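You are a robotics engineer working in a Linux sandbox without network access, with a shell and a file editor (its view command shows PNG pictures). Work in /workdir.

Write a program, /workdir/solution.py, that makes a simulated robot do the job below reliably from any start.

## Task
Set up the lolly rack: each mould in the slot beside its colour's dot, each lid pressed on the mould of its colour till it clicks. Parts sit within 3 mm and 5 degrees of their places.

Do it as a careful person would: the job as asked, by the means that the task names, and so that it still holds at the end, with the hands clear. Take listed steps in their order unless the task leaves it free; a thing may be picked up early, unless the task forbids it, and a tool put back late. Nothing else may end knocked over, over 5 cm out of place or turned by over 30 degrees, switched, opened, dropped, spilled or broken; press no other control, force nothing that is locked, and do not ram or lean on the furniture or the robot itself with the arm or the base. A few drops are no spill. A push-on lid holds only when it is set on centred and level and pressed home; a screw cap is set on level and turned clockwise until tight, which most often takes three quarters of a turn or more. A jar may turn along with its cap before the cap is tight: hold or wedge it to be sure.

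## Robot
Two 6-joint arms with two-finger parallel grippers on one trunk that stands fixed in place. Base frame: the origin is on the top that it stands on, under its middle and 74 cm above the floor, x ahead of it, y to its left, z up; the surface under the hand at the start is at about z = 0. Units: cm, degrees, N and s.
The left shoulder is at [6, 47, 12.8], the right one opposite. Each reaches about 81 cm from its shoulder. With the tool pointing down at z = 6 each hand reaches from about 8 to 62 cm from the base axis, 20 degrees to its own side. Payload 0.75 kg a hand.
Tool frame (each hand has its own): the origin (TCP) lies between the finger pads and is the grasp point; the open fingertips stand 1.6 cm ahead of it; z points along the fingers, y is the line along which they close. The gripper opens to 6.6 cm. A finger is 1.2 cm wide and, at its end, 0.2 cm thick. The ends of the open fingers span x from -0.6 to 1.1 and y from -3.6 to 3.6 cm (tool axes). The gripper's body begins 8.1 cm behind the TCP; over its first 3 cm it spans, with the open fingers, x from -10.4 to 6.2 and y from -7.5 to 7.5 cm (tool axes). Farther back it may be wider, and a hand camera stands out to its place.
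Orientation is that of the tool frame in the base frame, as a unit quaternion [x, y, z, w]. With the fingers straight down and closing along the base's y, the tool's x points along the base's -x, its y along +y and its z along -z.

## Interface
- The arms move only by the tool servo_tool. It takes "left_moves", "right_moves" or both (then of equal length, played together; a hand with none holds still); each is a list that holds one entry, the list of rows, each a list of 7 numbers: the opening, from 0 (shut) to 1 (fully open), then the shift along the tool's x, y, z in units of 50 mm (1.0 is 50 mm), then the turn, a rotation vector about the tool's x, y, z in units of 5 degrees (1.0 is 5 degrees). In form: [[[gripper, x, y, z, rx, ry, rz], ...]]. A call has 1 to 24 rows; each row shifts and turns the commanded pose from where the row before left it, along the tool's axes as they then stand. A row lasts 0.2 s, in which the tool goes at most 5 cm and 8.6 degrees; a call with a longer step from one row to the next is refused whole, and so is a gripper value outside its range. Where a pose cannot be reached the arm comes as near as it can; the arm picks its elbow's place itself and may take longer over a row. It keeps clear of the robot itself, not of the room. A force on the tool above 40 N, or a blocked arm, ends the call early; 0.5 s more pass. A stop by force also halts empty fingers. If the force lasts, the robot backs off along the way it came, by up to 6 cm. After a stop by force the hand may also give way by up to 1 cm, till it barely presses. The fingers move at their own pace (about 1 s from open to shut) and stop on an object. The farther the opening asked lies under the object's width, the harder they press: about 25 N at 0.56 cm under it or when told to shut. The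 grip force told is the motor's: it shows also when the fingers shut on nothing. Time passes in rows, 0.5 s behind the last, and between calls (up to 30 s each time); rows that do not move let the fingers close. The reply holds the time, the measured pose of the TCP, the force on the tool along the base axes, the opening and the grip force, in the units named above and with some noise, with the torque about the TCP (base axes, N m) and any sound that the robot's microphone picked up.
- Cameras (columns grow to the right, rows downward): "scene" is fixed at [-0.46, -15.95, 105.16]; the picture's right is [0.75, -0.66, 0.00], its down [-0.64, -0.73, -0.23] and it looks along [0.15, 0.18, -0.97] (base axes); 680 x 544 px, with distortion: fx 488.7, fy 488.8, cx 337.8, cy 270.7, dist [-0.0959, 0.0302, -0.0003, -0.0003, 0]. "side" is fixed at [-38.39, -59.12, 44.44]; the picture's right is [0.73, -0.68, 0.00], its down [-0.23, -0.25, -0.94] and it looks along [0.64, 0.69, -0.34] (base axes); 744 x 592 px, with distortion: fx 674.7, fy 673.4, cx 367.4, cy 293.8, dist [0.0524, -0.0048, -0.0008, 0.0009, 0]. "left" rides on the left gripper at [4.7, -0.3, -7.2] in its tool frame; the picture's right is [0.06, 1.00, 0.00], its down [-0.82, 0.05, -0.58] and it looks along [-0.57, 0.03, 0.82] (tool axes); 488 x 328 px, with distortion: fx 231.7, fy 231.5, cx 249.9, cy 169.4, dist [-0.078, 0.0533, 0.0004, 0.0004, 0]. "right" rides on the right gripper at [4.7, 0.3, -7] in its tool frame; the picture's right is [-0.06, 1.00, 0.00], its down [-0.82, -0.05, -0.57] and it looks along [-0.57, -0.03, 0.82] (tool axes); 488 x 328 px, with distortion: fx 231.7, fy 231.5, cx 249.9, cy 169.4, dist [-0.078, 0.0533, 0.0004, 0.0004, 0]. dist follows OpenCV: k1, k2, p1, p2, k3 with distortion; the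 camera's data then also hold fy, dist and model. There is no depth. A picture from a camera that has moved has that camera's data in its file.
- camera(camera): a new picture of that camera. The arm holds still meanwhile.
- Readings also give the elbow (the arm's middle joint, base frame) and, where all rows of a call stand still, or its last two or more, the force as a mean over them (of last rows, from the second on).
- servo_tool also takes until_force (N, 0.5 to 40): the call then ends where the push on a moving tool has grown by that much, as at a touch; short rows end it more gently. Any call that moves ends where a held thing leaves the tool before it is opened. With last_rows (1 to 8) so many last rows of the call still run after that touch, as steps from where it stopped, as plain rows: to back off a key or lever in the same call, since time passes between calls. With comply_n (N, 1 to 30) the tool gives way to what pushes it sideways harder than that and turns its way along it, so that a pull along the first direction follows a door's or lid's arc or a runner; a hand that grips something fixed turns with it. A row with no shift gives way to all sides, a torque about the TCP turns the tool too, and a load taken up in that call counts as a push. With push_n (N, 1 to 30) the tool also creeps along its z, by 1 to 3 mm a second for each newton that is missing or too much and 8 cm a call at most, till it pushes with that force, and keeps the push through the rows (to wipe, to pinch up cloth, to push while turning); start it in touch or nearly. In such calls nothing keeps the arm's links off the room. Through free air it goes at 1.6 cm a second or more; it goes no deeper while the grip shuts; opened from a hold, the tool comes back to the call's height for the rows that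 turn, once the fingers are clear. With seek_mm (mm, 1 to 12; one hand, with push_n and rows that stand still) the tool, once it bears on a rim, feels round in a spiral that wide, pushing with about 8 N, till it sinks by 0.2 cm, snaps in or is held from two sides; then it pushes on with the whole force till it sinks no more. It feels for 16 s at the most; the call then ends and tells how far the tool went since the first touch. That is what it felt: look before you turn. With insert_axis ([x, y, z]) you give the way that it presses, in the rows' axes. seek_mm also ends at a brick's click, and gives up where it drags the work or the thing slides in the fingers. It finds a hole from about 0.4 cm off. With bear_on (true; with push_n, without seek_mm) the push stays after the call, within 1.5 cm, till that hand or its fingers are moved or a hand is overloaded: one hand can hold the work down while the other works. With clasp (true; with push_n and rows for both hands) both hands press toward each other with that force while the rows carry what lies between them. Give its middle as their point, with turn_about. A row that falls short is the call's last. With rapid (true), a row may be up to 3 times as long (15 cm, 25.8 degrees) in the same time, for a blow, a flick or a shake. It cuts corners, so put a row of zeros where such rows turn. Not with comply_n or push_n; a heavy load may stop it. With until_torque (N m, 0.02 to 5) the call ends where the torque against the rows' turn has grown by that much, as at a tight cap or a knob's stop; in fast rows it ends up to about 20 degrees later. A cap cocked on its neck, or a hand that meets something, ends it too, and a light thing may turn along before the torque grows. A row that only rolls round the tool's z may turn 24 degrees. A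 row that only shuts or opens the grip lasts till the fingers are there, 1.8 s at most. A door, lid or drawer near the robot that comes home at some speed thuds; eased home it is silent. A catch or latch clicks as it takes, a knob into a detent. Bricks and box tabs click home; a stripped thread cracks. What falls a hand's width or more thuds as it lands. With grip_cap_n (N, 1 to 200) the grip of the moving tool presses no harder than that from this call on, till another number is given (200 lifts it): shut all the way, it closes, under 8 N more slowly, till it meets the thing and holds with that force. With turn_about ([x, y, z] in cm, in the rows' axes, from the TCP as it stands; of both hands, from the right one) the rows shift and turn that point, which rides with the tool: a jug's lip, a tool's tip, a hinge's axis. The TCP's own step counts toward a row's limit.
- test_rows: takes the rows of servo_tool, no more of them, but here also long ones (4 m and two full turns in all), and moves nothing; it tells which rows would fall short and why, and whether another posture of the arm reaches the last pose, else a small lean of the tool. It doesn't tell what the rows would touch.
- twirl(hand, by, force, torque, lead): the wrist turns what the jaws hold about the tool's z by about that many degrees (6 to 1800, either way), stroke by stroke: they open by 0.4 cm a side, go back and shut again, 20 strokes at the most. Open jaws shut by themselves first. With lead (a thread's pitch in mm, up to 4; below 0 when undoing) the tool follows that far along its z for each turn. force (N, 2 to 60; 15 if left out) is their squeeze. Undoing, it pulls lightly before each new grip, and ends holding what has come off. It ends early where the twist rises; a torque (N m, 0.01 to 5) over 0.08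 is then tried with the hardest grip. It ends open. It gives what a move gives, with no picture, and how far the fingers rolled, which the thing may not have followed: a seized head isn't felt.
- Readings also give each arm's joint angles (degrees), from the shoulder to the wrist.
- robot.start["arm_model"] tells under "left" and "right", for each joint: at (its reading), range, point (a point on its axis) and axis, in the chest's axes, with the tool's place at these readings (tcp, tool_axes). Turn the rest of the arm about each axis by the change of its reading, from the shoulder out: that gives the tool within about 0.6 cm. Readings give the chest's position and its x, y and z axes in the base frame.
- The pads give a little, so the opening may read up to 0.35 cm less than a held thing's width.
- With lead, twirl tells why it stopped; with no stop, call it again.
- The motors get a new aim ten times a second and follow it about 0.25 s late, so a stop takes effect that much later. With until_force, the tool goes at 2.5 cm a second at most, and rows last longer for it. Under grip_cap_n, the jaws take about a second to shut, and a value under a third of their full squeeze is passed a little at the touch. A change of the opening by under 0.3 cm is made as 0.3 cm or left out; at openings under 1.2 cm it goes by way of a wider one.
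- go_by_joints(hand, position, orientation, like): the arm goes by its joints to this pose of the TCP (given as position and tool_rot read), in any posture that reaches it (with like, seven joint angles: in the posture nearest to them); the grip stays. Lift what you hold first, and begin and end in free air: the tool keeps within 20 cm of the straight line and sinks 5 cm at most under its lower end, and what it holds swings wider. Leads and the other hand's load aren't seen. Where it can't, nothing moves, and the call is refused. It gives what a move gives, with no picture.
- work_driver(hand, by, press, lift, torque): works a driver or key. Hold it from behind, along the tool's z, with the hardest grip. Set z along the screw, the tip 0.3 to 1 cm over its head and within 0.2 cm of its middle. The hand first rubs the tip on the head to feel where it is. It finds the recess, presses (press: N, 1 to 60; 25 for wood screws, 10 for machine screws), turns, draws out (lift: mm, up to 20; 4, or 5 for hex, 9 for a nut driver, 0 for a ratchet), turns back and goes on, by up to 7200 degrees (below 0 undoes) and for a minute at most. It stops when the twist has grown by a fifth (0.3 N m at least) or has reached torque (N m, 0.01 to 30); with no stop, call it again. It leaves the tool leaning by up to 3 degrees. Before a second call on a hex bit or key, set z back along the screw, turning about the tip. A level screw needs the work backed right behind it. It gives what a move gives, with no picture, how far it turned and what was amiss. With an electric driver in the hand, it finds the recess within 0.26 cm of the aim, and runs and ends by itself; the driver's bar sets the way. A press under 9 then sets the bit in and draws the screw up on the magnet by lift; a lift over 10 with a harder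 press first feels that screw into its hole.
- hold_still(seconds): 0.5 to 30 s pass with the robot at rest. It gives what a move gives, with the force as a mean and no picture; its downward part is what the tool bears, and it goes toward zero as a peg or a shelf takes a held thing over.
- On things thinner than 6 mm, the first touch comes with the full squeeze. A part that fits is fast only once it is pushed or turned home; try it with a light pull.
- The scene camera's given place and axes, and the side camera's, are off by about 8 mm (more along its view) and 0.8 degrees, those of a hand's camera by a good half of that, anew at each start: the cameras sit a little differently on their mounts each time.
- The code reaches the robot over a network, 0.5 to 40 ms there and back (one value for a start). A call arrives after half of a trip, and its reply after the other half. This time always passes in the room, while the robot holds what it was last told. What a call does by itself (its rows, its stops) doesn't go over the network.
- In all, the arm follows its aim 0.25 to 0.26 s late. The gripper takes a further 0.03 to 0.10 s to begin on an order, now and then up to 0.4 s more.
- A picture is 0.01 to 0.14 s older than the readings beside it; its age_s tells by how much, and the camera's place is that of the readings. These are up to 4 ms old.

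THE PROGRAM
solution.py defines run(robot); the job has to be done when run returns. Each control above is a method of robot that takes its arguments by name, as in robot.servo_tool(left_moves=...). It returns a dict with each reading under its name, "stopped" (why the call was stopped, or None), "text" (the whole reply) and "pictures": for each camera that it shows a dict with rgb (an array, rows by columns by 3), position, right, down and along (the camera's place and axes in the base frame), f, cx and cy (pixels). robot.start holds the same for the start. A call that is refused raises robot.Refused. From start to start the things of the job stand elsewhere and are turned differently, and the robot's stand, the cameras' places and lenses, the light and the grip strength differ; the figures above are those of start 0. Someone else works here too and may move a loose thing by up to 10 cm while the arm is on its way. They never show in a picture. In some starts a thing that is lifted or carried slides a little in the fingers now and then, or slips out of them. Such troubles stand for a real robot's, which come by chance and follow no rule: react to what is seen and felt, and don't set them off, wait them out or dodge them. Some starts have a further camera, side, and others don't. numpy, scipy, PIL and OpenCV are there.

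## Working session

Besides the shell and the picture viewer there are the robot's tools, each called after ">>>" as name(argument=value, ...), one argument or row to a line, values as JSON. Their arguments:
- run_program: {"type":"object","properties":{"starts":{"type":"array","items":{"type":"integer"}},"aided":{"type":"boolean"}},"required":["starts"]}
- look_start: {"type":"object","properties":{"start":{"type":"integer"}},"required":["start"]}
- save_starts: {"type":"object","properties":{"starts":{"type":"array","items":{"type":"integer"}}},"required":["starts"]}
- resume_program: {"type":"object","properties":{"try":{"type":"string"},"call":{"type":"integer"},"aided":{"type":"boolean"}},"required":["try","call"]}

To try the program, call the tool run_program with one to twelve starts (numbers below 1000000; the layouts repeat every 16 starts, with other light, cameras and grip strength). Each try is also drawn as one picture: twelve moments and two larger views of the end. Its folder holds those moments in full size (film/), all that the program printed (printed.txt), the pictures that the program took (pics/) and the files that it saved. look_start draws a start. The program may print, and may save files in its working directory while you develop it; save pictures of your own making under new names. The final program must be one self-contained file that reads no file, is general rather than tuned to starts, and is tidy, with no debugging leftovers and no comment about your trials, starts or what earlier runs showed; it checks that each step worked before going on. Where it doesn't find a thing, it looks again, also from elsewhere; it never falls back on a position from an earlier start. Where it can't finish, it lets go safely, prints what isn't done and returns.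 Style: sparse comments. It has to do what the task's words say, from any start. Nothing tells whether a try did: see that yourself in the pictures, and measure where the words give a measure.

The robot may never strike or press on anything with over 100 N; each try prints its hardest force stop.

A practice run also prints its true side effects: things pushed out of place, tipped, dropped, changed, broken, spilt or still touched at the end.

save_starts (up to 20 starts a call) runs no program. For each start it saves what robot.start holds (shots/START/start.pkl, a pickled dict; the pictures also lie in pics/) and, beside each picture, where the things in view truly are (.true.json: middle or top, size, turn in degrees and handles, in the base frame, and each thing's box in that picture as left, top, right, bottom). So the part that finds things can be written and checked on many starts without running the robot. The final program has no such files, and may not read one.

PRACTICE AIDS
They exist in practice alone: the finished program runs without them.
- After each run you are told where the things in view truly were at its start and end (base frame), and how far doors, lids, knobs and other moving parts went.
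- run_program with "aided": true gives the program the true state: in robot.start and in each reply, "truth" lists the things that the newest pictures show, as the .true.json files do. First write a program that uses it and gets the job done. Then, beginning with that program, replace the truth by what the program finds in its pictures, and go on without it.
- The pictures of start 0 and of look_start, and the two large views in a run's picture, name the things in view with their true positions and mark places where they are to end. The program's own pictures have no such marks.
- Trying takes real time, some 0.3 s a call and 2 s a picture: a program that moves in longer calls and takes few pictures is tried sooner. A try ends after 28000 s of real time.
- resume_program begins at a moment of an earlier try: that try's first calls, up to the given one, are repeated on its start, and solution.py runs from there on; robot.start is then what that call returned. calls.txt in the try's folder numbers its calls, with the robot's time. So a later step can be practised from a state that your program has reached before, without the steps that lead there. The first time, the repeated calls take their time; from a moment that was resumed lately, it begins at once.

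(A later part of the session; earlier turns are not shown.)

View /workdir/dev/scene0.png

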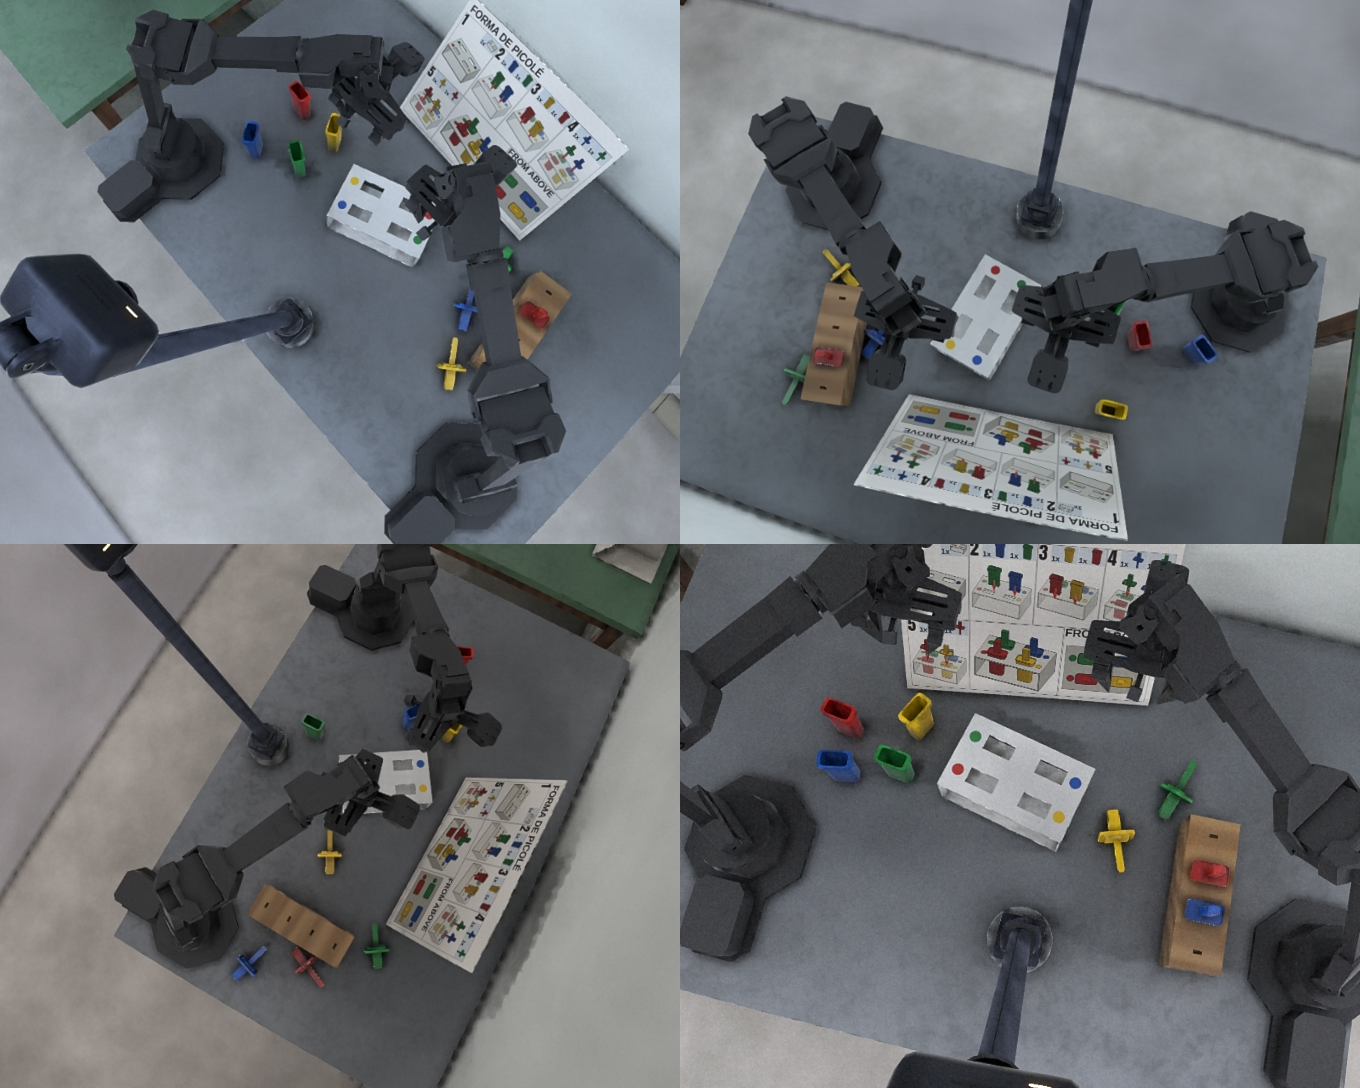

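View /workdir/dev/scene1.png

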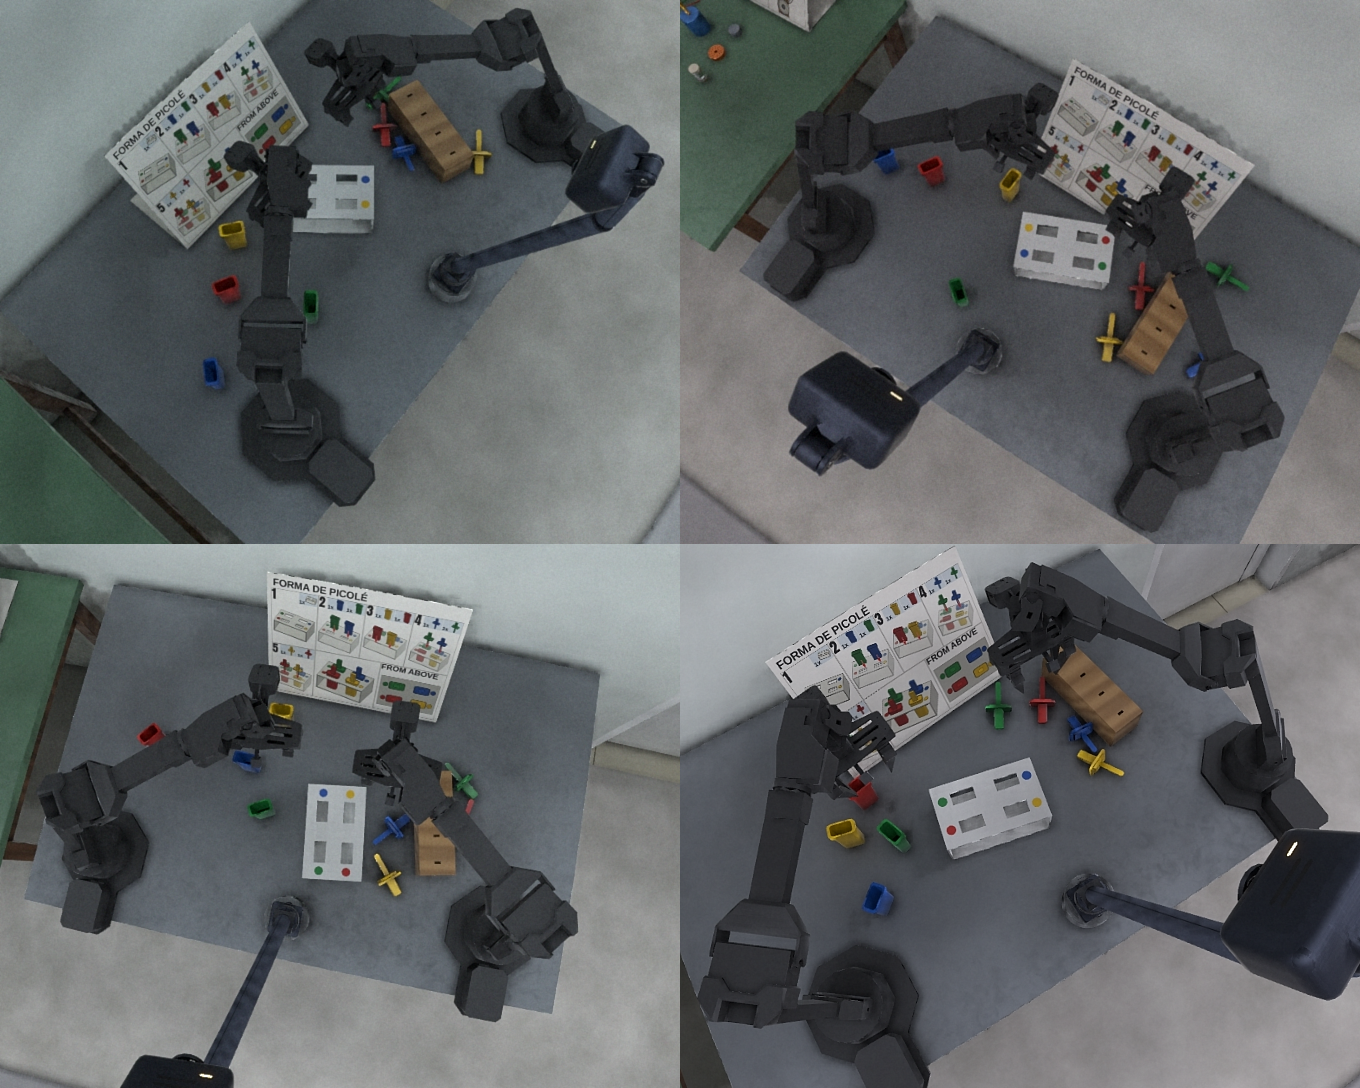

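View /workdir/dev/scene2.png

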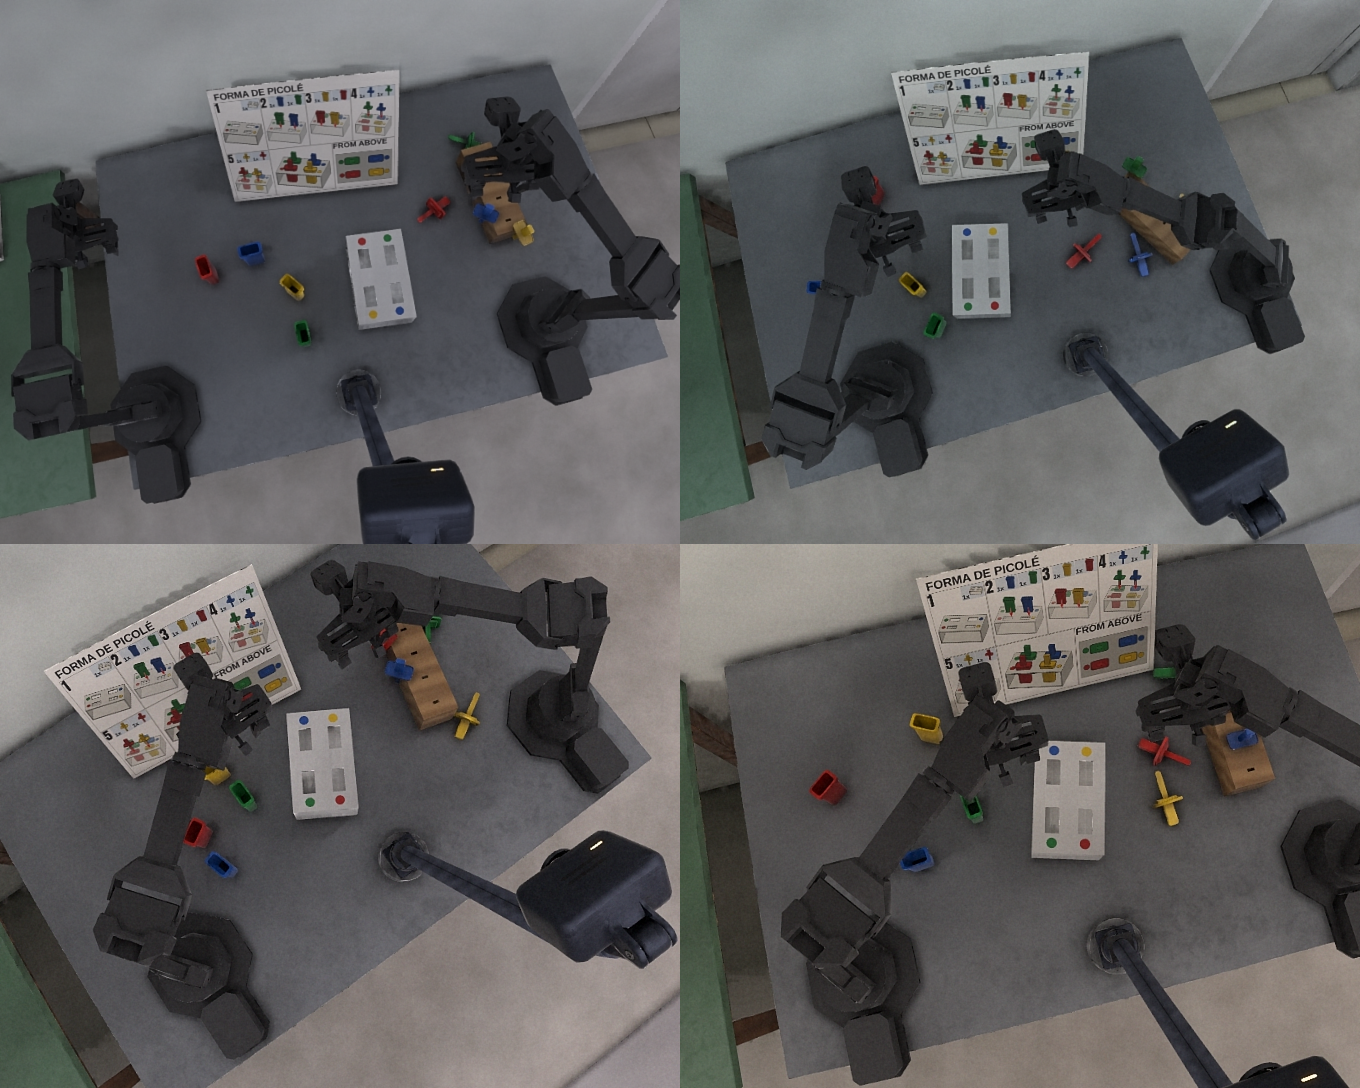

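View /workdir/dev/scene3.png

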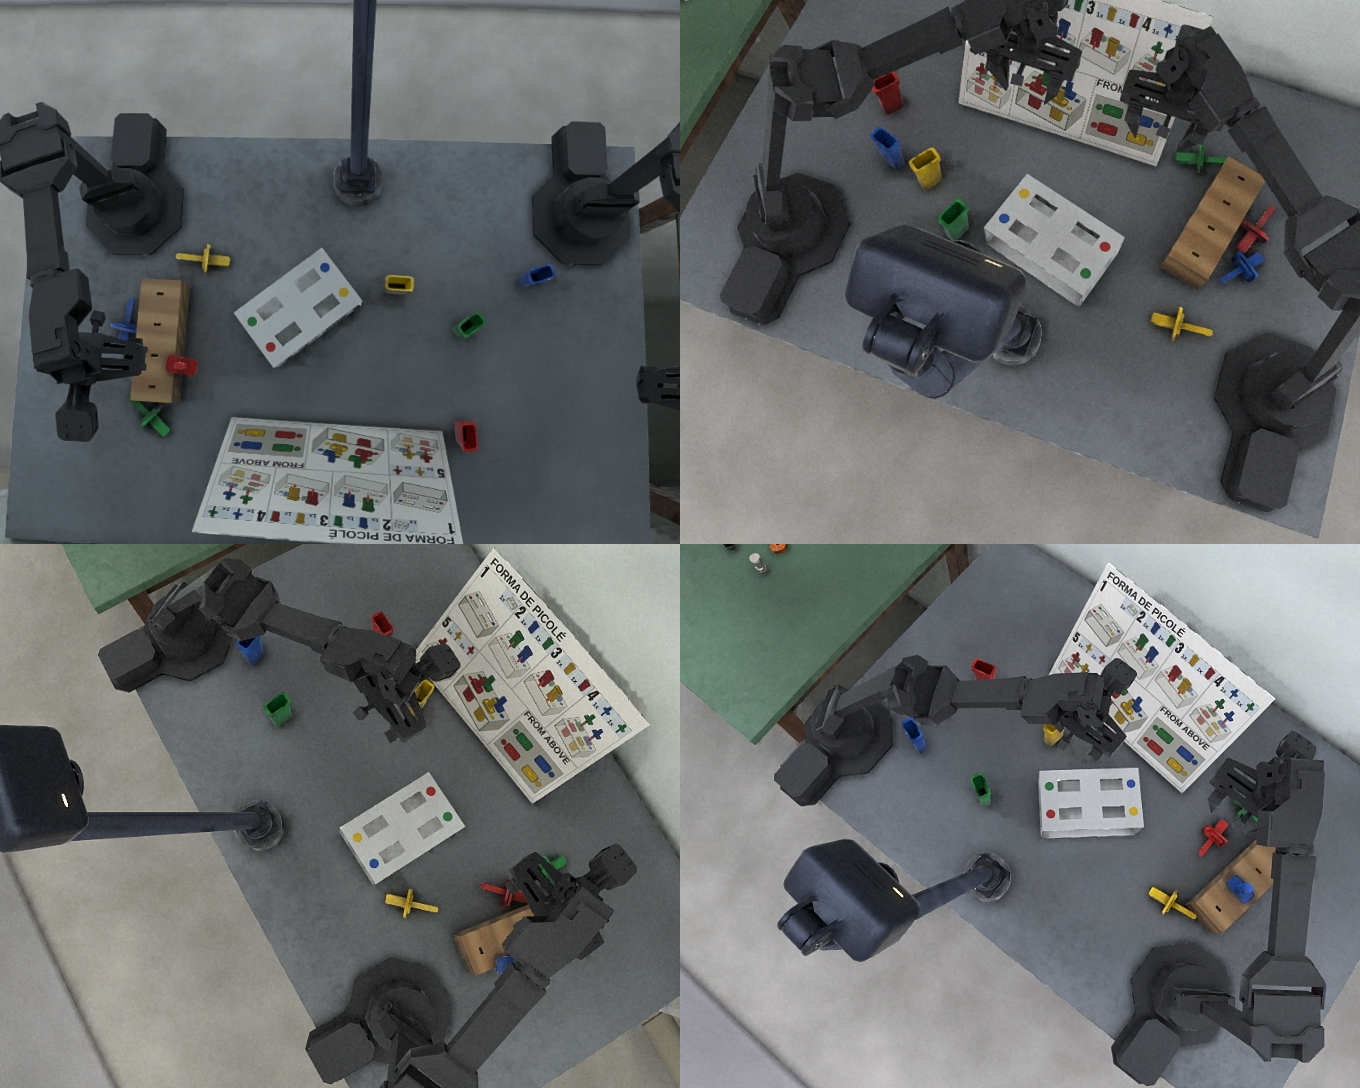

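```bash
cd /workdir; python3 - <<'E'
from PIL import Image
def crop(s,c,b,k): 
    im=Image.open(f'/workdir/shots/{s}/pics/000_{c}.png').crop(b); return im.resize((im.width*k,im.height*k),Image.LANCZOS)
W=Image.new('RGB',(1500,1100))
W.paste(crop(8,'scene',(200,60,410,210),4),(0,0))
W.paste(crop(8,'scene',(400,120,560,260),4),(850,0))
W.paste(crop(3,'scene',(380,200,580,440),2),(0,610))
W.paste(crop(10,'scene',(360,50,500,210),3),(420,610))
W.paste(crop(12,'scene',(90,230,250,450),2),(860,610))
W.save('dev/a.png')
W=Image.new('RGB',(1488,1184))
for i,s in enumerate([3,8,10,12]):
    W.paste(Image.open(f'/workdir/shots/{s}/pics/000_side.png'),((i%2)*744,(i//2)*592))
W.save('dev/b.png')
E
```

```text
(no output)
```

View /workdir/dev/a.png

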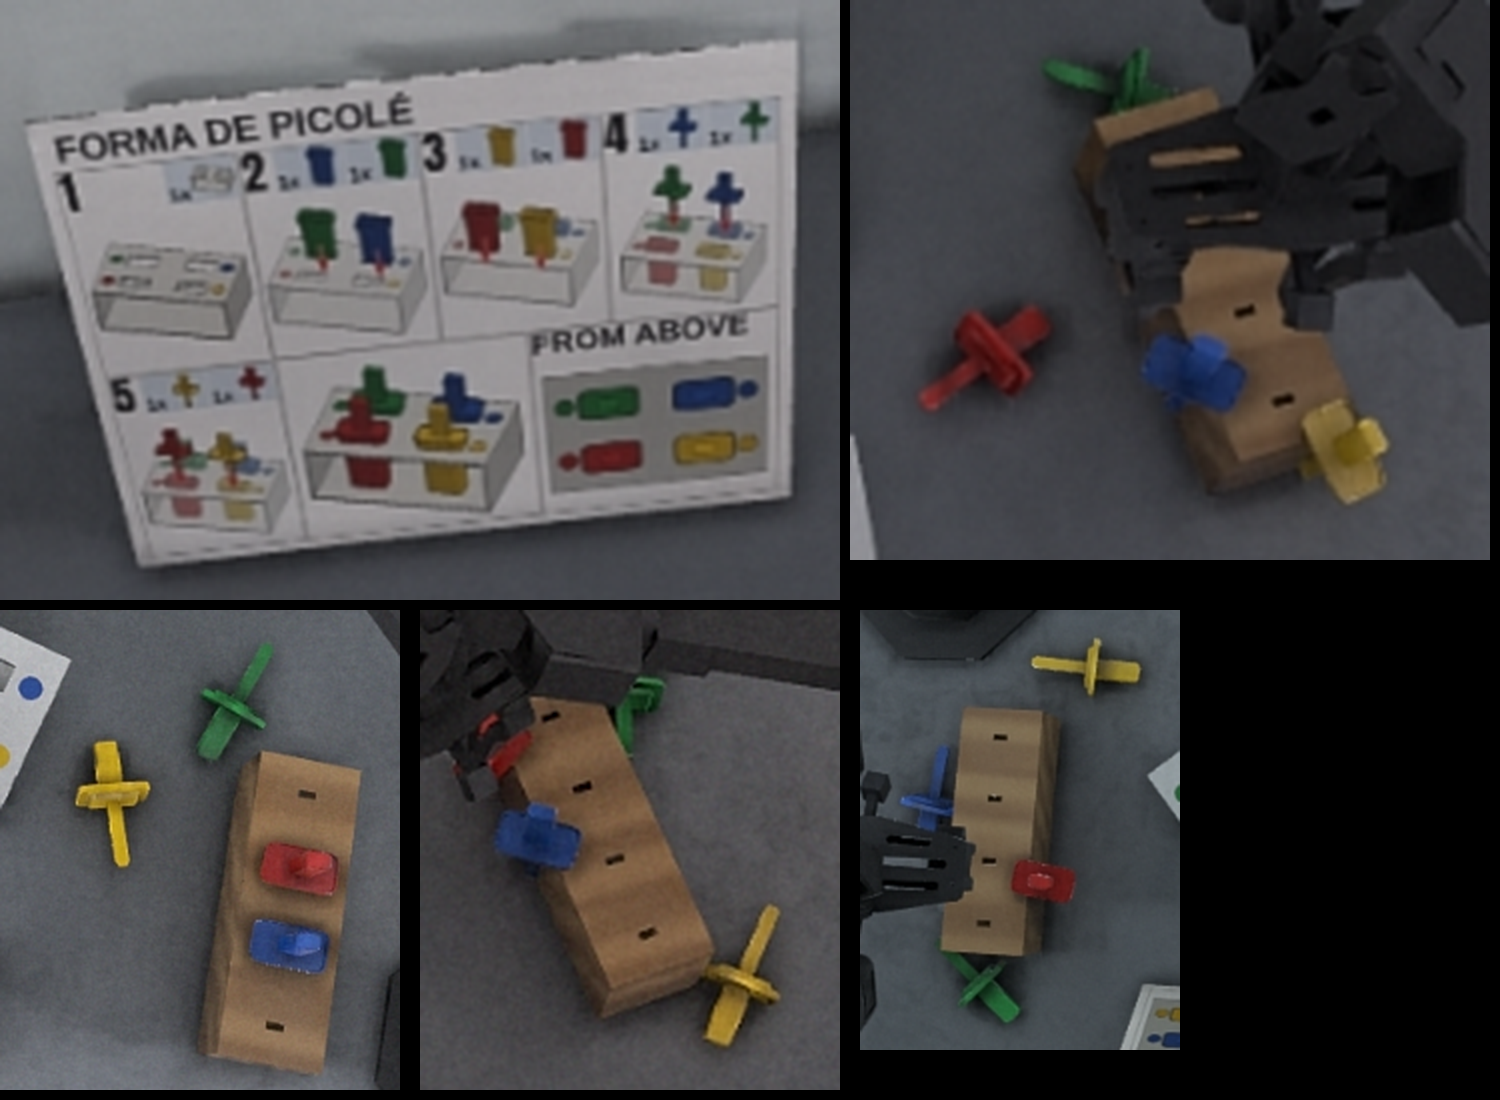

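View /workdir/dev/b.png

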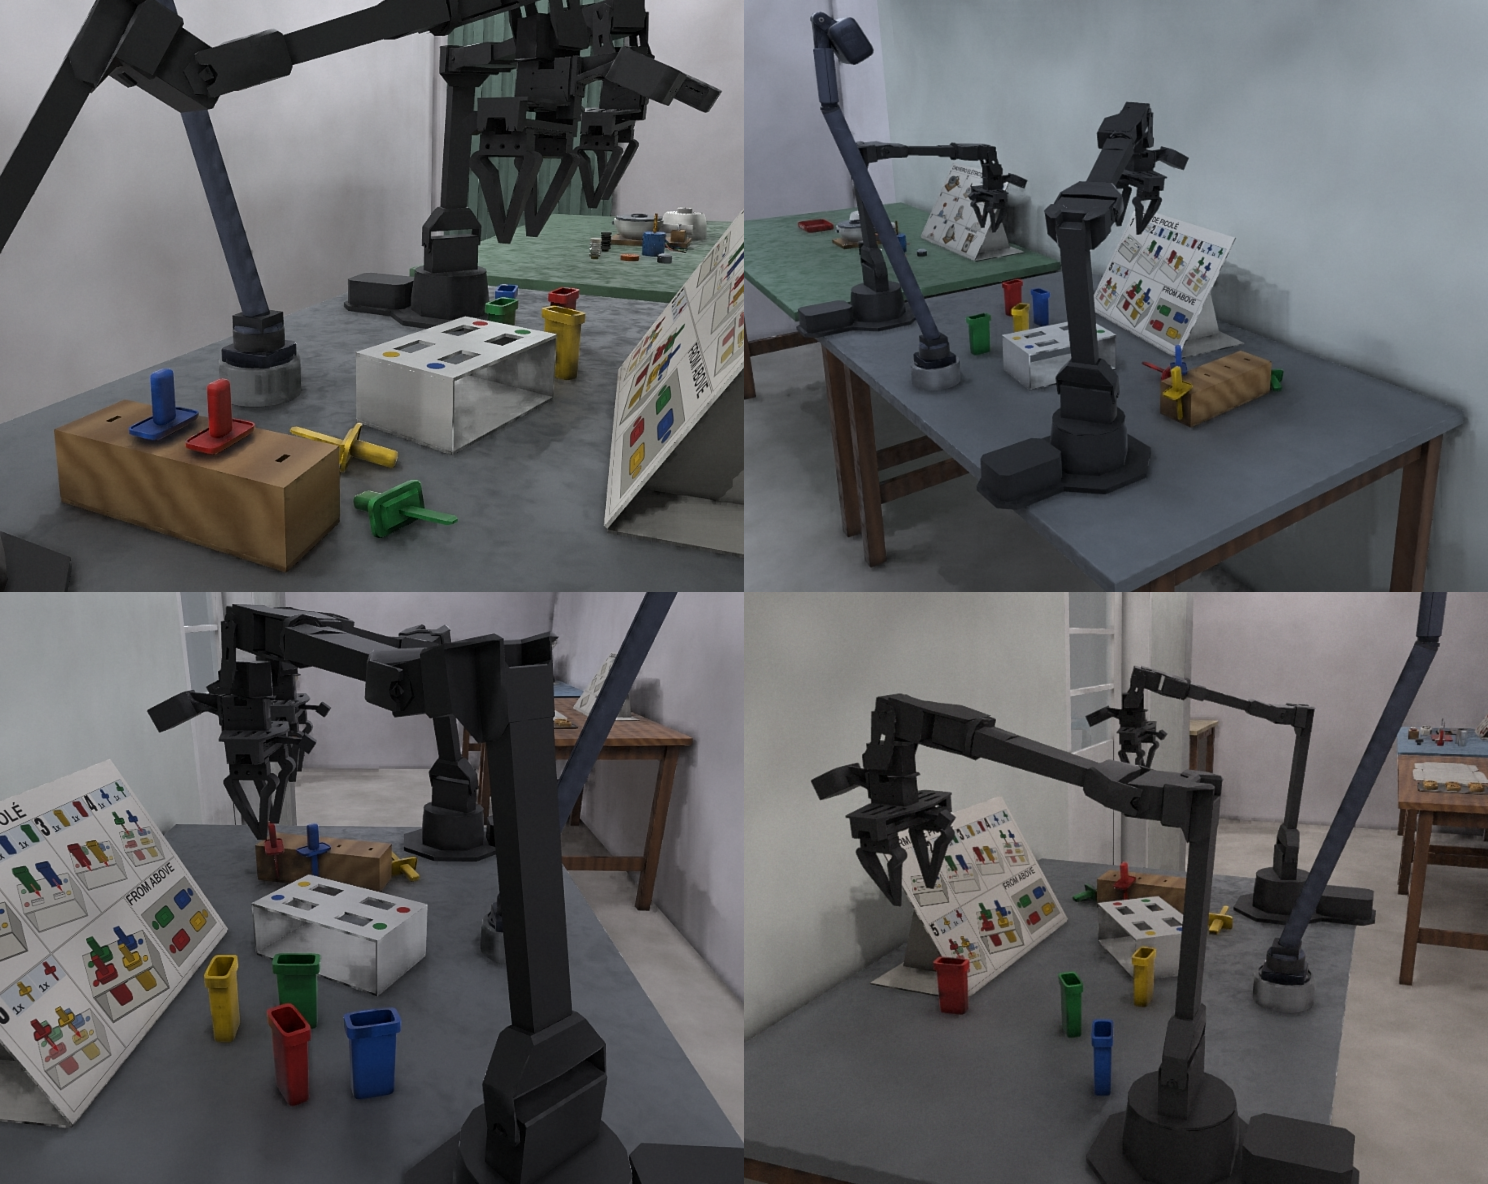

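```bash
cd /workdir; cat > solution.py <<'E'
import numpy as np, time, pickle, os, sys
from scipy.spatial.transform import Rotation as Rot

def run(robot):
    print(os.getcwd(), sys.version, os.cpu_count())
    def show(tag,r):
        print(tag, r['clock'], r['right_position'], np.round(Rot.from_quat(r['right_tool_rot']).as_euler('xyz',degrees=True),2), r['right_ft_force'], r['right_grip_width'], r['stopped'], list(r.get('pictures',{})))
    show('start',robot.start)
    r=robot.servo_tool(right_moves=[[[1,0,0,0,0,0,0]]]); show('zero',r); print(r['text']); print(list(r))
    for i in range(3):
        r=robot.servo_tool(right_moves=[[[1,0,0,0,0,0,0]]]); show('zero',r)
    for i in range(4):
        r=robot.servo_tool(right_moves=[[[1,0,0,0.4,0,0,0]]]); show('down2',r)
    for i in range(4):
        r=robot.servo_tool(right_moves=[[[1,0,0,-0.4,0,0,0]]]); show('up2',r)
    for i in range(8):
        r=robot.servo_tool(right_moves=[[[1,0.02,0,0,0,0,0]]]); show('x.1',r)
    for i in range(8):
        r=robot.servo_tool(right_moves=[[[1,0,0.02,0,0,0,0]]]); show('y.1',r)
    for i in range(8):
        r=robot.servo_tool(right_moves=[[[1,0,-0.02,0,0,0,0]]]); show('y-.1',r)
    for i in range(8):
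        r=robot.servo_tool(right_moves=[[[1,0,0,0.02,0,0,0]]]); show('z.1',r)
    for i in range(8):
        r=robot.servo_tool(right_moves=[[[1,0,0,-0.02,0,0,0]]]); show('z-.1',r)
    r=robot.hold_still(seconds=2); show('hold',r); print(r['text'])
    r=robot.camera(camera='right'); print(r['text'], list(r), list(r['pictures']))
    r=robot.test_rows(right_moves=[[[1,0,0,1,0,0,0],[1,0,8,0,0,0,0]]]); print(r)
    for g in (0.5,0.25,0):
        r=robot.servo_tool(right_moves=[[[g,0,0,0,0,0,0]]]); show('grip',r)
        robot.camera(camera='right')
    robot.camera(camera='side')
    r=robot.go_by_joints(hand='right',position=[25,-20,22],orientation=[0,1,0,0]); show('gbj',r); print(r['text'])
E
```

```text
(no output)
```

>>> run_program(
  starts=[3],
  aided=true,
)

```text
start 3: the program ran to its end; ended at 47 s after 63 calls; force stops 0; side effects: none; picture: runs/002_start3/film.png
truly, at the start (base frame, cm): lolly rack middle [24.0, 5.9, 4.1], turned -103.0 degrees; red mould middle [28.3, 36.0, 4.4], turned -100.0 degrees; yellow mould middle [31.1, 24.1, 4.4], turned -26.0 degrees; green mould middle [22.5, 25.4, 4.4], turned -98.0 degrees; blue mould middle [20.2, 34.2, 4.4], turned 100.0 degrees; red lid middle [15.8, -26.1, 6.8], turned -89.0 degrees; yellow lid middle [18.9, -11.9, 1.8], turned 107.0 degrees; green lid middle [29.7, -20.4, 1.8], turned -108.0 degrees; blue lid middle [9.8, -26.2, 6.8], turned -89.0 degrees; leaflet middle [50.3, 9.1, 13.3], turned -81.0 degrees; lid holder middle [12.8, -26.1, 3.4], turned -89.0 degrees
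truly, at the end (base frame, cm): lolly rack middle [24.0, 5.9, 4.1], turned -103.0 degrees; red mould middle [28.3, 36.0, 4.4], turned -100.0 degrees; yellow mould middle [31.1, 24.1, 4.4], turned -26.0 degrees; green mould middle [22.5, 25.4, 4.4], turned -98.0 degrees; blue mould middle [20.2, 34.2, 4.4], turned 100.0 degrees; red lid middle [15.8, -26.1, 6.8], turned -89.0 degrees; yellow lid middle [18.9, -11.9, 1.8], turned 107.0 degrees; green lid middle [29.7, -20.4, 1.8], turned -108.0 degrees; blue lid middle [9.8, -26.2, 6.8], turned -89.0 degrees; lid holder middle [12.8, -26.1, 3.4], turned -89.0 degrees; leaflet middle [50.3, 9.1, 13.3], turned -81.0 degrees
h': [{'name': 'lolly rack', 'centre': [24.0, 5.9, 4.1], 'size': [21.0, 13.0, 8.2], 'yaw': -103.0, 'tilt': 0, 'foot_top_z': [0.0, 8.2]}, {'name': 'red mould', 'centre': [28.3, 36.0, 4.4], 'size': [5.4, 2.9, 8.8], 'yaw': -100.0, 'tilt': 0, 'foot_top_z': [0.0, 8.8]}, {'name': 'yellow mould', 'centre': [31.1, 24.1, 4.4], 'size': [5.4, 2.9, 8.8], 'yaw': -26.0, 'tilt': 0, 'foot_top_z': [0.0, 8.8]}, {'name': 'green mould', 'centre': [22.5, 25.4, 4.4], 'size': [5.4, 2.9, 8.8], 'yaw': -98.0, 'tilt': 0, 'foot_top_z': [0.0, 8.8]}, {'name': 'blue mould', 'centre': [20.2, 34.2, 4.4], 'size': [5.4, 2.9, 8.8], 'yaw': 100.0, 'tilt': 0, 'foot_top_z': [0.0, 8.8]}, {'name': 'red lid', 'centre': [15.8, -26.1, 6.8], 'size': [5.7, 3.2, 10.9], 'yaw': -89.0, 'tilt': 0, 'foot_top_z': [1.3, 12.2]}, {'name': 'yellow lid', 'centre': [18.9, -11.9, 1.8], 'size': [5.7, 3.2, 10.9], 'yaw': 107.0, 'tilt': 103, 'foot_top_z': [-1.0, 4.5]}, {'name': 'green lid', 'centre': [29.7, -20.4, 1.8], 'size': [5.7, 3.2, 10.9], 'yaw': -108.0, 'tilt': 103, 'foot_top_z': [-1.0, 4.5]}, {'name': 'blue lid', 'centre': [9.8, -26.2, 6.8], 'size': [5.7, 3.2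, 10.9], 'yaw': -89.0, 'tilt': 0, 'foot_top_z': [1.3, 12.2]}, {'name': 'leaflet', 'centre': [50.3, 9.1, 13.3], 'size': [42.0, 19.3, 26.5], 'yaw': -81.0, 'tilt': 0, 'foot_top_z': [0.0, 26.5]}, {'name': 'lid holder', 'centre': [12.8, -26.1, 3.4], 'size': [8.0, 23.6, 6.8], 'yaw': -89.0, 'tilt': 0, 'foot_top_z': [0.0, 6.8]}], 'pictures': {}}
grip 43.1 [33.87, -7.39, 23.69] [-178.97   -0.92  179.99] [-0.4, -0.3, -1.6] 3.31 None []
grip 44.1 [33.87, -7.39, 23.71] [-178.97   -0.92  179.99] [0.9, 1.7, 0.2] 1.61 None []
grip 45.1 [33.87, -7.41, 23.75] [-178.97   -0.92  179.99] [2.0, 2.3, 0.7] 0.0 None []
gbj 47.0 [25.11, -19.75, 21.09] [-178.62   -1.03  179.99] [1.4, 3.2, 1.5] 0.0 None []
clock: 47.0
left_position: [34.69, 23.54, 24.44]
left_tool_rot: [-0.001, 1.0, 0.003, -0.005]
left_ft_force: [-0.5, -0.1, 0.5]
left_wrist_torque: [0.01, 0.01, -0.01]
left_grip_width: 6.6
left_grip_force: 0.0
left_joint angles: [39.2, 2.7, 0.0, 83.6, 0.2, 94.4, 39.3]
left_elbow: [11.71, 42.41, 42.5]
right_position: [25.11, -19.75, 21.09]
right_tool_rot: [0.0, 1.0, -0.012, -0.009]
right_ft_force: [1.4, 3.2, 1.5]
right_wrist_torque: [-0.13, 0.08, 0.01]
right_grip_width: 0.0
right_grip_force: 25.3
right_joint angles: [54.9, -3.7, 0.0, 97.7, 0.1, 87.8, 54.9]
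right_elbow: [8.31, -43.71, 43.08]
chest position: [0.02, 0.0, 12.8]
chest axes: [[1.0, 0.0, 0.0], [0.0, 1.0, 0.0], [0.0, 0.0, 1.0]]
```

```bash
cd /workdir; ls runs/002_start3 runs/002_start3/*/; cut -c1-420 runs/002_start3/printed.txt | grep -v "^left_\|^chest"; head -5 runs/002_start3/calls.txt
```

```text
runs/002_start3:
calls.txt
film
film.png
pics
printed.txt
solution.py

runs/002_start3/film/:
00_0s.png
01_5s.png
02_11s.png
03_11s.png
04_16s.png
05_21s.png
06_26s.png
07_32s.png
08_37s.png
09_37s.png
10_43s.png
11_47s.png

runs/002_start3/pics/:
000_left.json
000_left.png
000_right.json
000_right.png
000_scene.json
000_scene.png
000_side.json
000_side.png
061_right.json
061_right.png
065_right.json
065_right.png
067_right.json
067_right.png
069_right.json
069_right.png
070_side.json
070_side.png
/workdir/runs/002_start3 3.13.15 (main, Aug  5 2026, 12:25:43) [GCC 15.3.0] 2
start 0.0 [34.65, -7.48, 24.26] [-179.43   -0.46 -179.89] [0.0, 0.6, 0.6] 6.6 None ['scene', 'right', 'left', 'side']
zero 0.8 [34.65, -7.47, 24.26] [-179.43   -0.46 -179.89] [0.6, 0.9, 0.6] 6.6 None []
clock: 0.8
right_position: [34.65, -7.47, 24.26]
right_tool_rot: [-0.001, 1.0, -0.005, -0.004]
right_ft_force: [0.6, 0.9, 0.6]
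right_mean force: [0.38, 0.14, 0.21]
right_wrist_torque: [-0.03, 0.0, 0.0]
right_grip_width: 6.6
right_grip_force: 0.1
right_joint angles: [54.0, 30.5, 0.0, 42.9, 0.1, 107.4, 53.9]
right_elbow: [17.91, -30.5, 35.58]
right joints allow a turn about the tool's z of: [120.0, -220.0]
['stopped', 'text', 'clock', 'left_position', 'left_tool_rot', 'left_ft_force', 'left_mean force', 'left_wrist_torque', 'left_grip_width', 'left_grip_force', 'left_joint angles', 'left_elbow', 'right_position', 'right_tool_rot', 'right_ft_force', 'right_mean force', 'right_wrist_torque', 'right_grip_width', 'right_grip_force', 'right_joint angles', 'right_elbow', "right joints allow a turn about the tool's z of", 'ch
zero 1.5 [34.65, -7.47, 24.26] [-179.43   -0.46 -179.89] [-0.2, 0.1, 0.9] 6.6 None []
zero 2.3 [34.65, -7.47, 24.26] [-179.43   -0.46 -179.89] [0.1, 0.8, 0.1] 6.6 None []
zero 3.0 [34.65, -7.47, 24.26] [-179.43   -0.46 -179.89] [-0.8, -0.2, -1.2] 6.6 None []
down2 3.8 [34.75, -7.32, 21.17] [-178.17   -1.26 -179.91] [5.1, 6.7, 2.1] 6.6 None []
down2 4.5 [34.79, -7.27, 19.07] [-178.28   -1.26 -179.9 ] [4.0, 4.9, 1.5] 6.6 None []
down2 5.3 [34.74, -7.34, 17.16] [-178.28   -1.26 -179.9 ] [3.8, 5.1, 0.9] 6.6 None []
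down2 6.0 [34.66, -7.44, 15.25] [-178.28   -1.26 -179.9 ] [3.6, 5.4, 1.0] 6.6 None []
up2 6.8 [34.61, -7.51, 16.84] [-178.17   -1.38 -179.91] [-1.4, -1.4, -1.9] 6.6 None []
up2 7.5 [34.64, -7.5, 19.31] [-178.63   -1.03 -179.9 ] [-1.2, -2.2, -2.4] 6.6 None []
up2 8.3 [34.53, -7.62, 22.03] [-179.2    -0.57 -179.89] [-2.5, -3.6, -2.9] 6.6 None []
up2 9.0 [34.54, -7.66, 24.62] [-179.77   -0.23 -179.89] [-4.5, -5.6, -4.0] 6.6 None []
x.1 9.8 [34.56, -7.61, 24.67] [-179.77   -0.23 -179.89] [-3.4, -4.0, -3.5] 6.6 None []
x.1 10.5 [34.53, -7.58, 24.68] [-179.77   -0.23 -179.89] [-1.2, -1.2, 0.0] 6.6 None []
x.1 11.3 [34.42, -7.51, 24.67] [-179.77   -0.23 -179.89] [1.0, 2.3, 1.7] 6.6 None []
x.1 12.0 [34.36, -7.55, 24.48] [-179.54   -0.46 -179.89] [1.8, 2.1, 2.1] 6.6 None []
x.1 12.8 [34.29, -7.55, 24.12] [-179.2    -0.57 -179.89] [2.9, 3.2, 4.2] 6.6 None []
x.1 13.5 [34.25, -7.5, 24.04] [-179.08   -0.69 -179.89] [3.0, 3.1, 3.3] 6.6 None []
x.1 14.3 [34.11, -7.45, 23.83] [-178.85   -0.8  -179.89] [4.0, 5.0, 3.2] 6.6 None []
x.1 15.0 [34.1, -7.45, 23.82] [-178.85   -0.92 -179.89] [1.6, 4.6, 2.3] 6.6 None []
y.1 15.8 [34.01, -7.39, 23.78] [-178.85   -0.8  -179.89] [-2.5, -2.7, -3.0] 6.6 None []
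y.1 16.5 [33.94, -7.34, 23.83] [-178.85   -0.8  -179.89] [0.0, -1.0, -1.0] 6.6 None []
y.1 17.3 [33.91, -7.3, 23.87] [-178.97   -0.8  -179.89] [-2.1, -4.2, -3.0] 6.6 None []
y.1 18.0 [33.93, -7.23, 24.01] [-179.2    -0.57 -179.89] [-2.4, -4.0, -3.8] 6.6 None []
y.1 18.8 [33.9, -7.19, 24.54] [-179.66   -0.34 -179.89] [-2.8, -6.0, -2.5] 6.6 None []
y.1 19.5 [33.88, -7.16, 24.58] [-179.66   -0.34 -179.89] [-3.2, -6.7, -4.3] 6.6 None []
y.1 20.3 [33.84, -7.01, 24.6] [-179.77   -0.23 -179.89] [-3.8, -5.7, -3.6] 6.6 None []
y.1 21.0 [33.83, -6.96, 24.63] [-179.77   -0.23 -179.89] [-4.2, -5.9, -3.9] 6.6 None []
y-.1 21.8 [33.85, -6.96, 24.64] [-179.77   -0.23 -179.89] [-2.6, -3.9, -3.8] 6.6 None []
y-.1 22.5 [33.85, -6.95, 24.64] [-179.77   -0.23 -179.89] [0.4, -1.9, -0.2] 6.6 None []
y-.1 23.3 [33.81, -6.96, 24.49] [-179.54   -0.46 -179.89] [2.3, 3.3, 3.4] 6.6 None []
y-.1 24.0 [33.81, -6.99, 24.22] [-179.43   -0.46 -179.89] [2.8, 3.8, 3.2] 6.6 None []
y-.1 24.8 [33.8, -7.0, 24.02] [-179.08   -0.69 -179.89] [2.9, 4.2, 3.2] 6.6 None []
y-.1 25.5 [33.79, -7.06, 23.84] [-178.97   -0.8   179.99] [3.7, 3.6, 2.7] 6.6 None []
y-.1 26.3 [33.85, -7.16, 23.67] [-178.85   -1.03  179.99] [4.1, 5.6, 3.7] 6.6 None []
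y-.1 27.0 [33.84, -7.21, 23.24] [-178.4    -1.26  179.98] [4.8, 6.8, 2.7] 6.6 None []
z.1 27.8 [33.85, -7.22, 23.22] [-178.4    -1.26  179.98] [3.5, 2.7, 1.1] 6.6 None []
z.1 28.5 [33.89, -7.19, 23.21] [-178.51   -1.15  179.99] [4.5, 5.1, 2.1] 6.6 None []
z.1 29.3 [33.9, -7.19, 22.96] [-178.4    -1.15  179.98] [4.4, 5.6, 2.5] 6.6 None []
z.1 30.1 [33.89, -7.16, 22.85] [-178.4    -1.15  179.98] [5.0, 6.4, 3.2] 6.6 None []
z.1 30.9 [33.9, -7.18, 22.8] [-178.4    -1.15  179.98] [3.3, 4.8, 2.0] 6.6 None []
z.1 31.8 [33.9, -7.27, 22.6] [-178.28   -1.26  179.98] [3.2, 5.6, 1.7] 6.6 None []
z.1 32.6 [33.94, -7.24, 22.59] [-178.4    -1.15  179.98] [4.8, 6.2, 3.0] 6.6 None []
z.1 33.3 [33.94, -7.25, 22.59] [-178.4    -1.15  179.98] [4.4, 5.3, 2.8] 6.6 None []
z-.1 34.1 [33.94, -7.26, 22.6] [-178.4    -1.15  179.98] [2.3, 4.3, 2.2] 6.6 None []
z-.1 34.8 [33.94, -7.27, 22.61] [-178.4    -1.15  179.98] [3.4, 4.4, 0.7] 6.6 None []
z-.1 35.6 [33.92, -7.29, 22.63] [-178.4    -1.15  179.98] [-0.5, 0.0, -2.7] 6.6 None []
z-.1 36.4 [33.87, -7.32, 22.74] [-178.28   -1.26  179.98] [-2.1, -2.0, -3.5] 6.6 None []
z-.1 37.1 [33.85, -7.34, 22.78] [-178.28   -1.26  179.98] [-0.4, -1.6, -2.6] 6.6 None []
z-.1 37.9 [33.87, -7.37, 23.22] [-178.62   -1.15  179.99] [-1.9, -1.7, -2.7] 6.6 None []
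z-.1 38.6 [33.88, -7.37, 23.26] [-178.62   -1.15  179.99] [-1.6, -2.2, -2.1] 6.6 None []
z-.1 39.4 [33.85, -7.4, 23.58] [-178.74   -1.03  179.99] [-2.3, -2.5, -3.1] 6.6 None []
hold 41.9 [33.86, -7.39, 23.66] [-178.85   -0.92  179.99] [1.0, 0.2, -0.9] 6.6 None []
clock: 41.9
right_position: [33.86, -7.39, 23.66]
right_tool_rot: [0.0, 1.0, -0.01, -0.008]
right_ft_force: [1.0, 0.2, -0.9]
right_mean force: [-1.02, -1.14, -1.88]
right_wrist_torque: [0.02, 0.0, -0.01]
right_grip_width: 6.6
right_grip_force: 0.1
right_joint angles: [54.8, 29.5, 0.0, 45.8, 0.1, 106.3, 54.8]
right_elbow: [17.52, -30.68, 36.0]
taken ['stopped', 'text', 'taken', 'truth', 'pictures'] ['right']
{'stopped': None, 'text': 'right hand would fall short: row 2 (row 2: the arm is stretched; short by 32.8 cm and 0.0 degrees; no clear posture reaches the last pose from here)', 'right hand would fall short': 'row 2 (row 2: the arm is stretched; short by 32.8 cm and 0.0 degrees; no clear posture reaches the last pose from here)', 'truth': [{'name': 'lolly rack', 'centre': [24.0, 5.9, 4.1], 'size': [21.0, 13.0, 8.2], 
grip 43.1 [33.87, -7.39, 23.69] [-178.97   -0.92  179.99] [-0.4, -0.3, -1.6] 3.31 None []
grip 44.1 [33.87, -7.39, 23.71] [-178.97   -0.92  179.99] [0.9, 1.7, 0.2] 1.61 None []
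grip 45.1 [33.87, -7.41, 23.75] [-178.97   -0.92  179.99] [2.0, 2.3, 0.7] 0.0 None []
gbj 47.0 [25.11, -19.75, 21.09] [-178.62   -1.03  179.99] [1.4, 3.2, 1.5] 0.0 None []
clock: 47.0
right_position: [25.11, -19.75, 21.09]
right_tool_rot: [0.0, 1.0, -0.012, -0.009]
right_ft_force: [1.4, 3.2, 1.5]
right_wrist_torque: [-0.13, 0.08, 0.01]
right_grip_width: 0.0
right_grip_force: 25.3
right_joint angles: [54.9, -3.7, 0.0, 97.7, 0.1, 87.8, 54.9]
right_elbow: [8.31, -43.71, 43.08]
1 0.8 s servo_tool
2 1.5 s servo_tool
3 2.3 s servo_tool
4 3.0 s servo_tool
5 3.8 s servo_tool
```

```bash
cd /workdir; cat > dev/mont.py <<'E'
import sys
from PIL import Image, ImageDraw
def mont(files,out,cols=3,k=1.0):
    ims=[Image.open(f).convert('RGB') for f in files]
    w=max(i.width for i in ims); h=max(i.height for i in ims)
    w=int(w*k);h=int(h*k)
    rows=(len(ims)+cols-1)//cols
    W=Image.new('RGB',(w*cols,h*rows))
    for i,im in enumerate(ims):
        im=im.resize((int(im.width*k),int(im.height*k)),Image.LANCZOS)
        ImageDraw.Draw(im).text((3,3),files[i].split('/')[-1],fill=(255,0,255))
        W.paste(im,((i%cols)*w,(i//cols)*h))
    W.save(out)
if __name__=='__main__':
    mont(sys.argv[4:],sys.argv[1],int(sys.argv[2]),float(sys.argv[3]))
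E
python3 dev/mont.py dev/a.png 2 1.5 runs/002_start3/pics/06*_right.png
```

```text
(no output)
```

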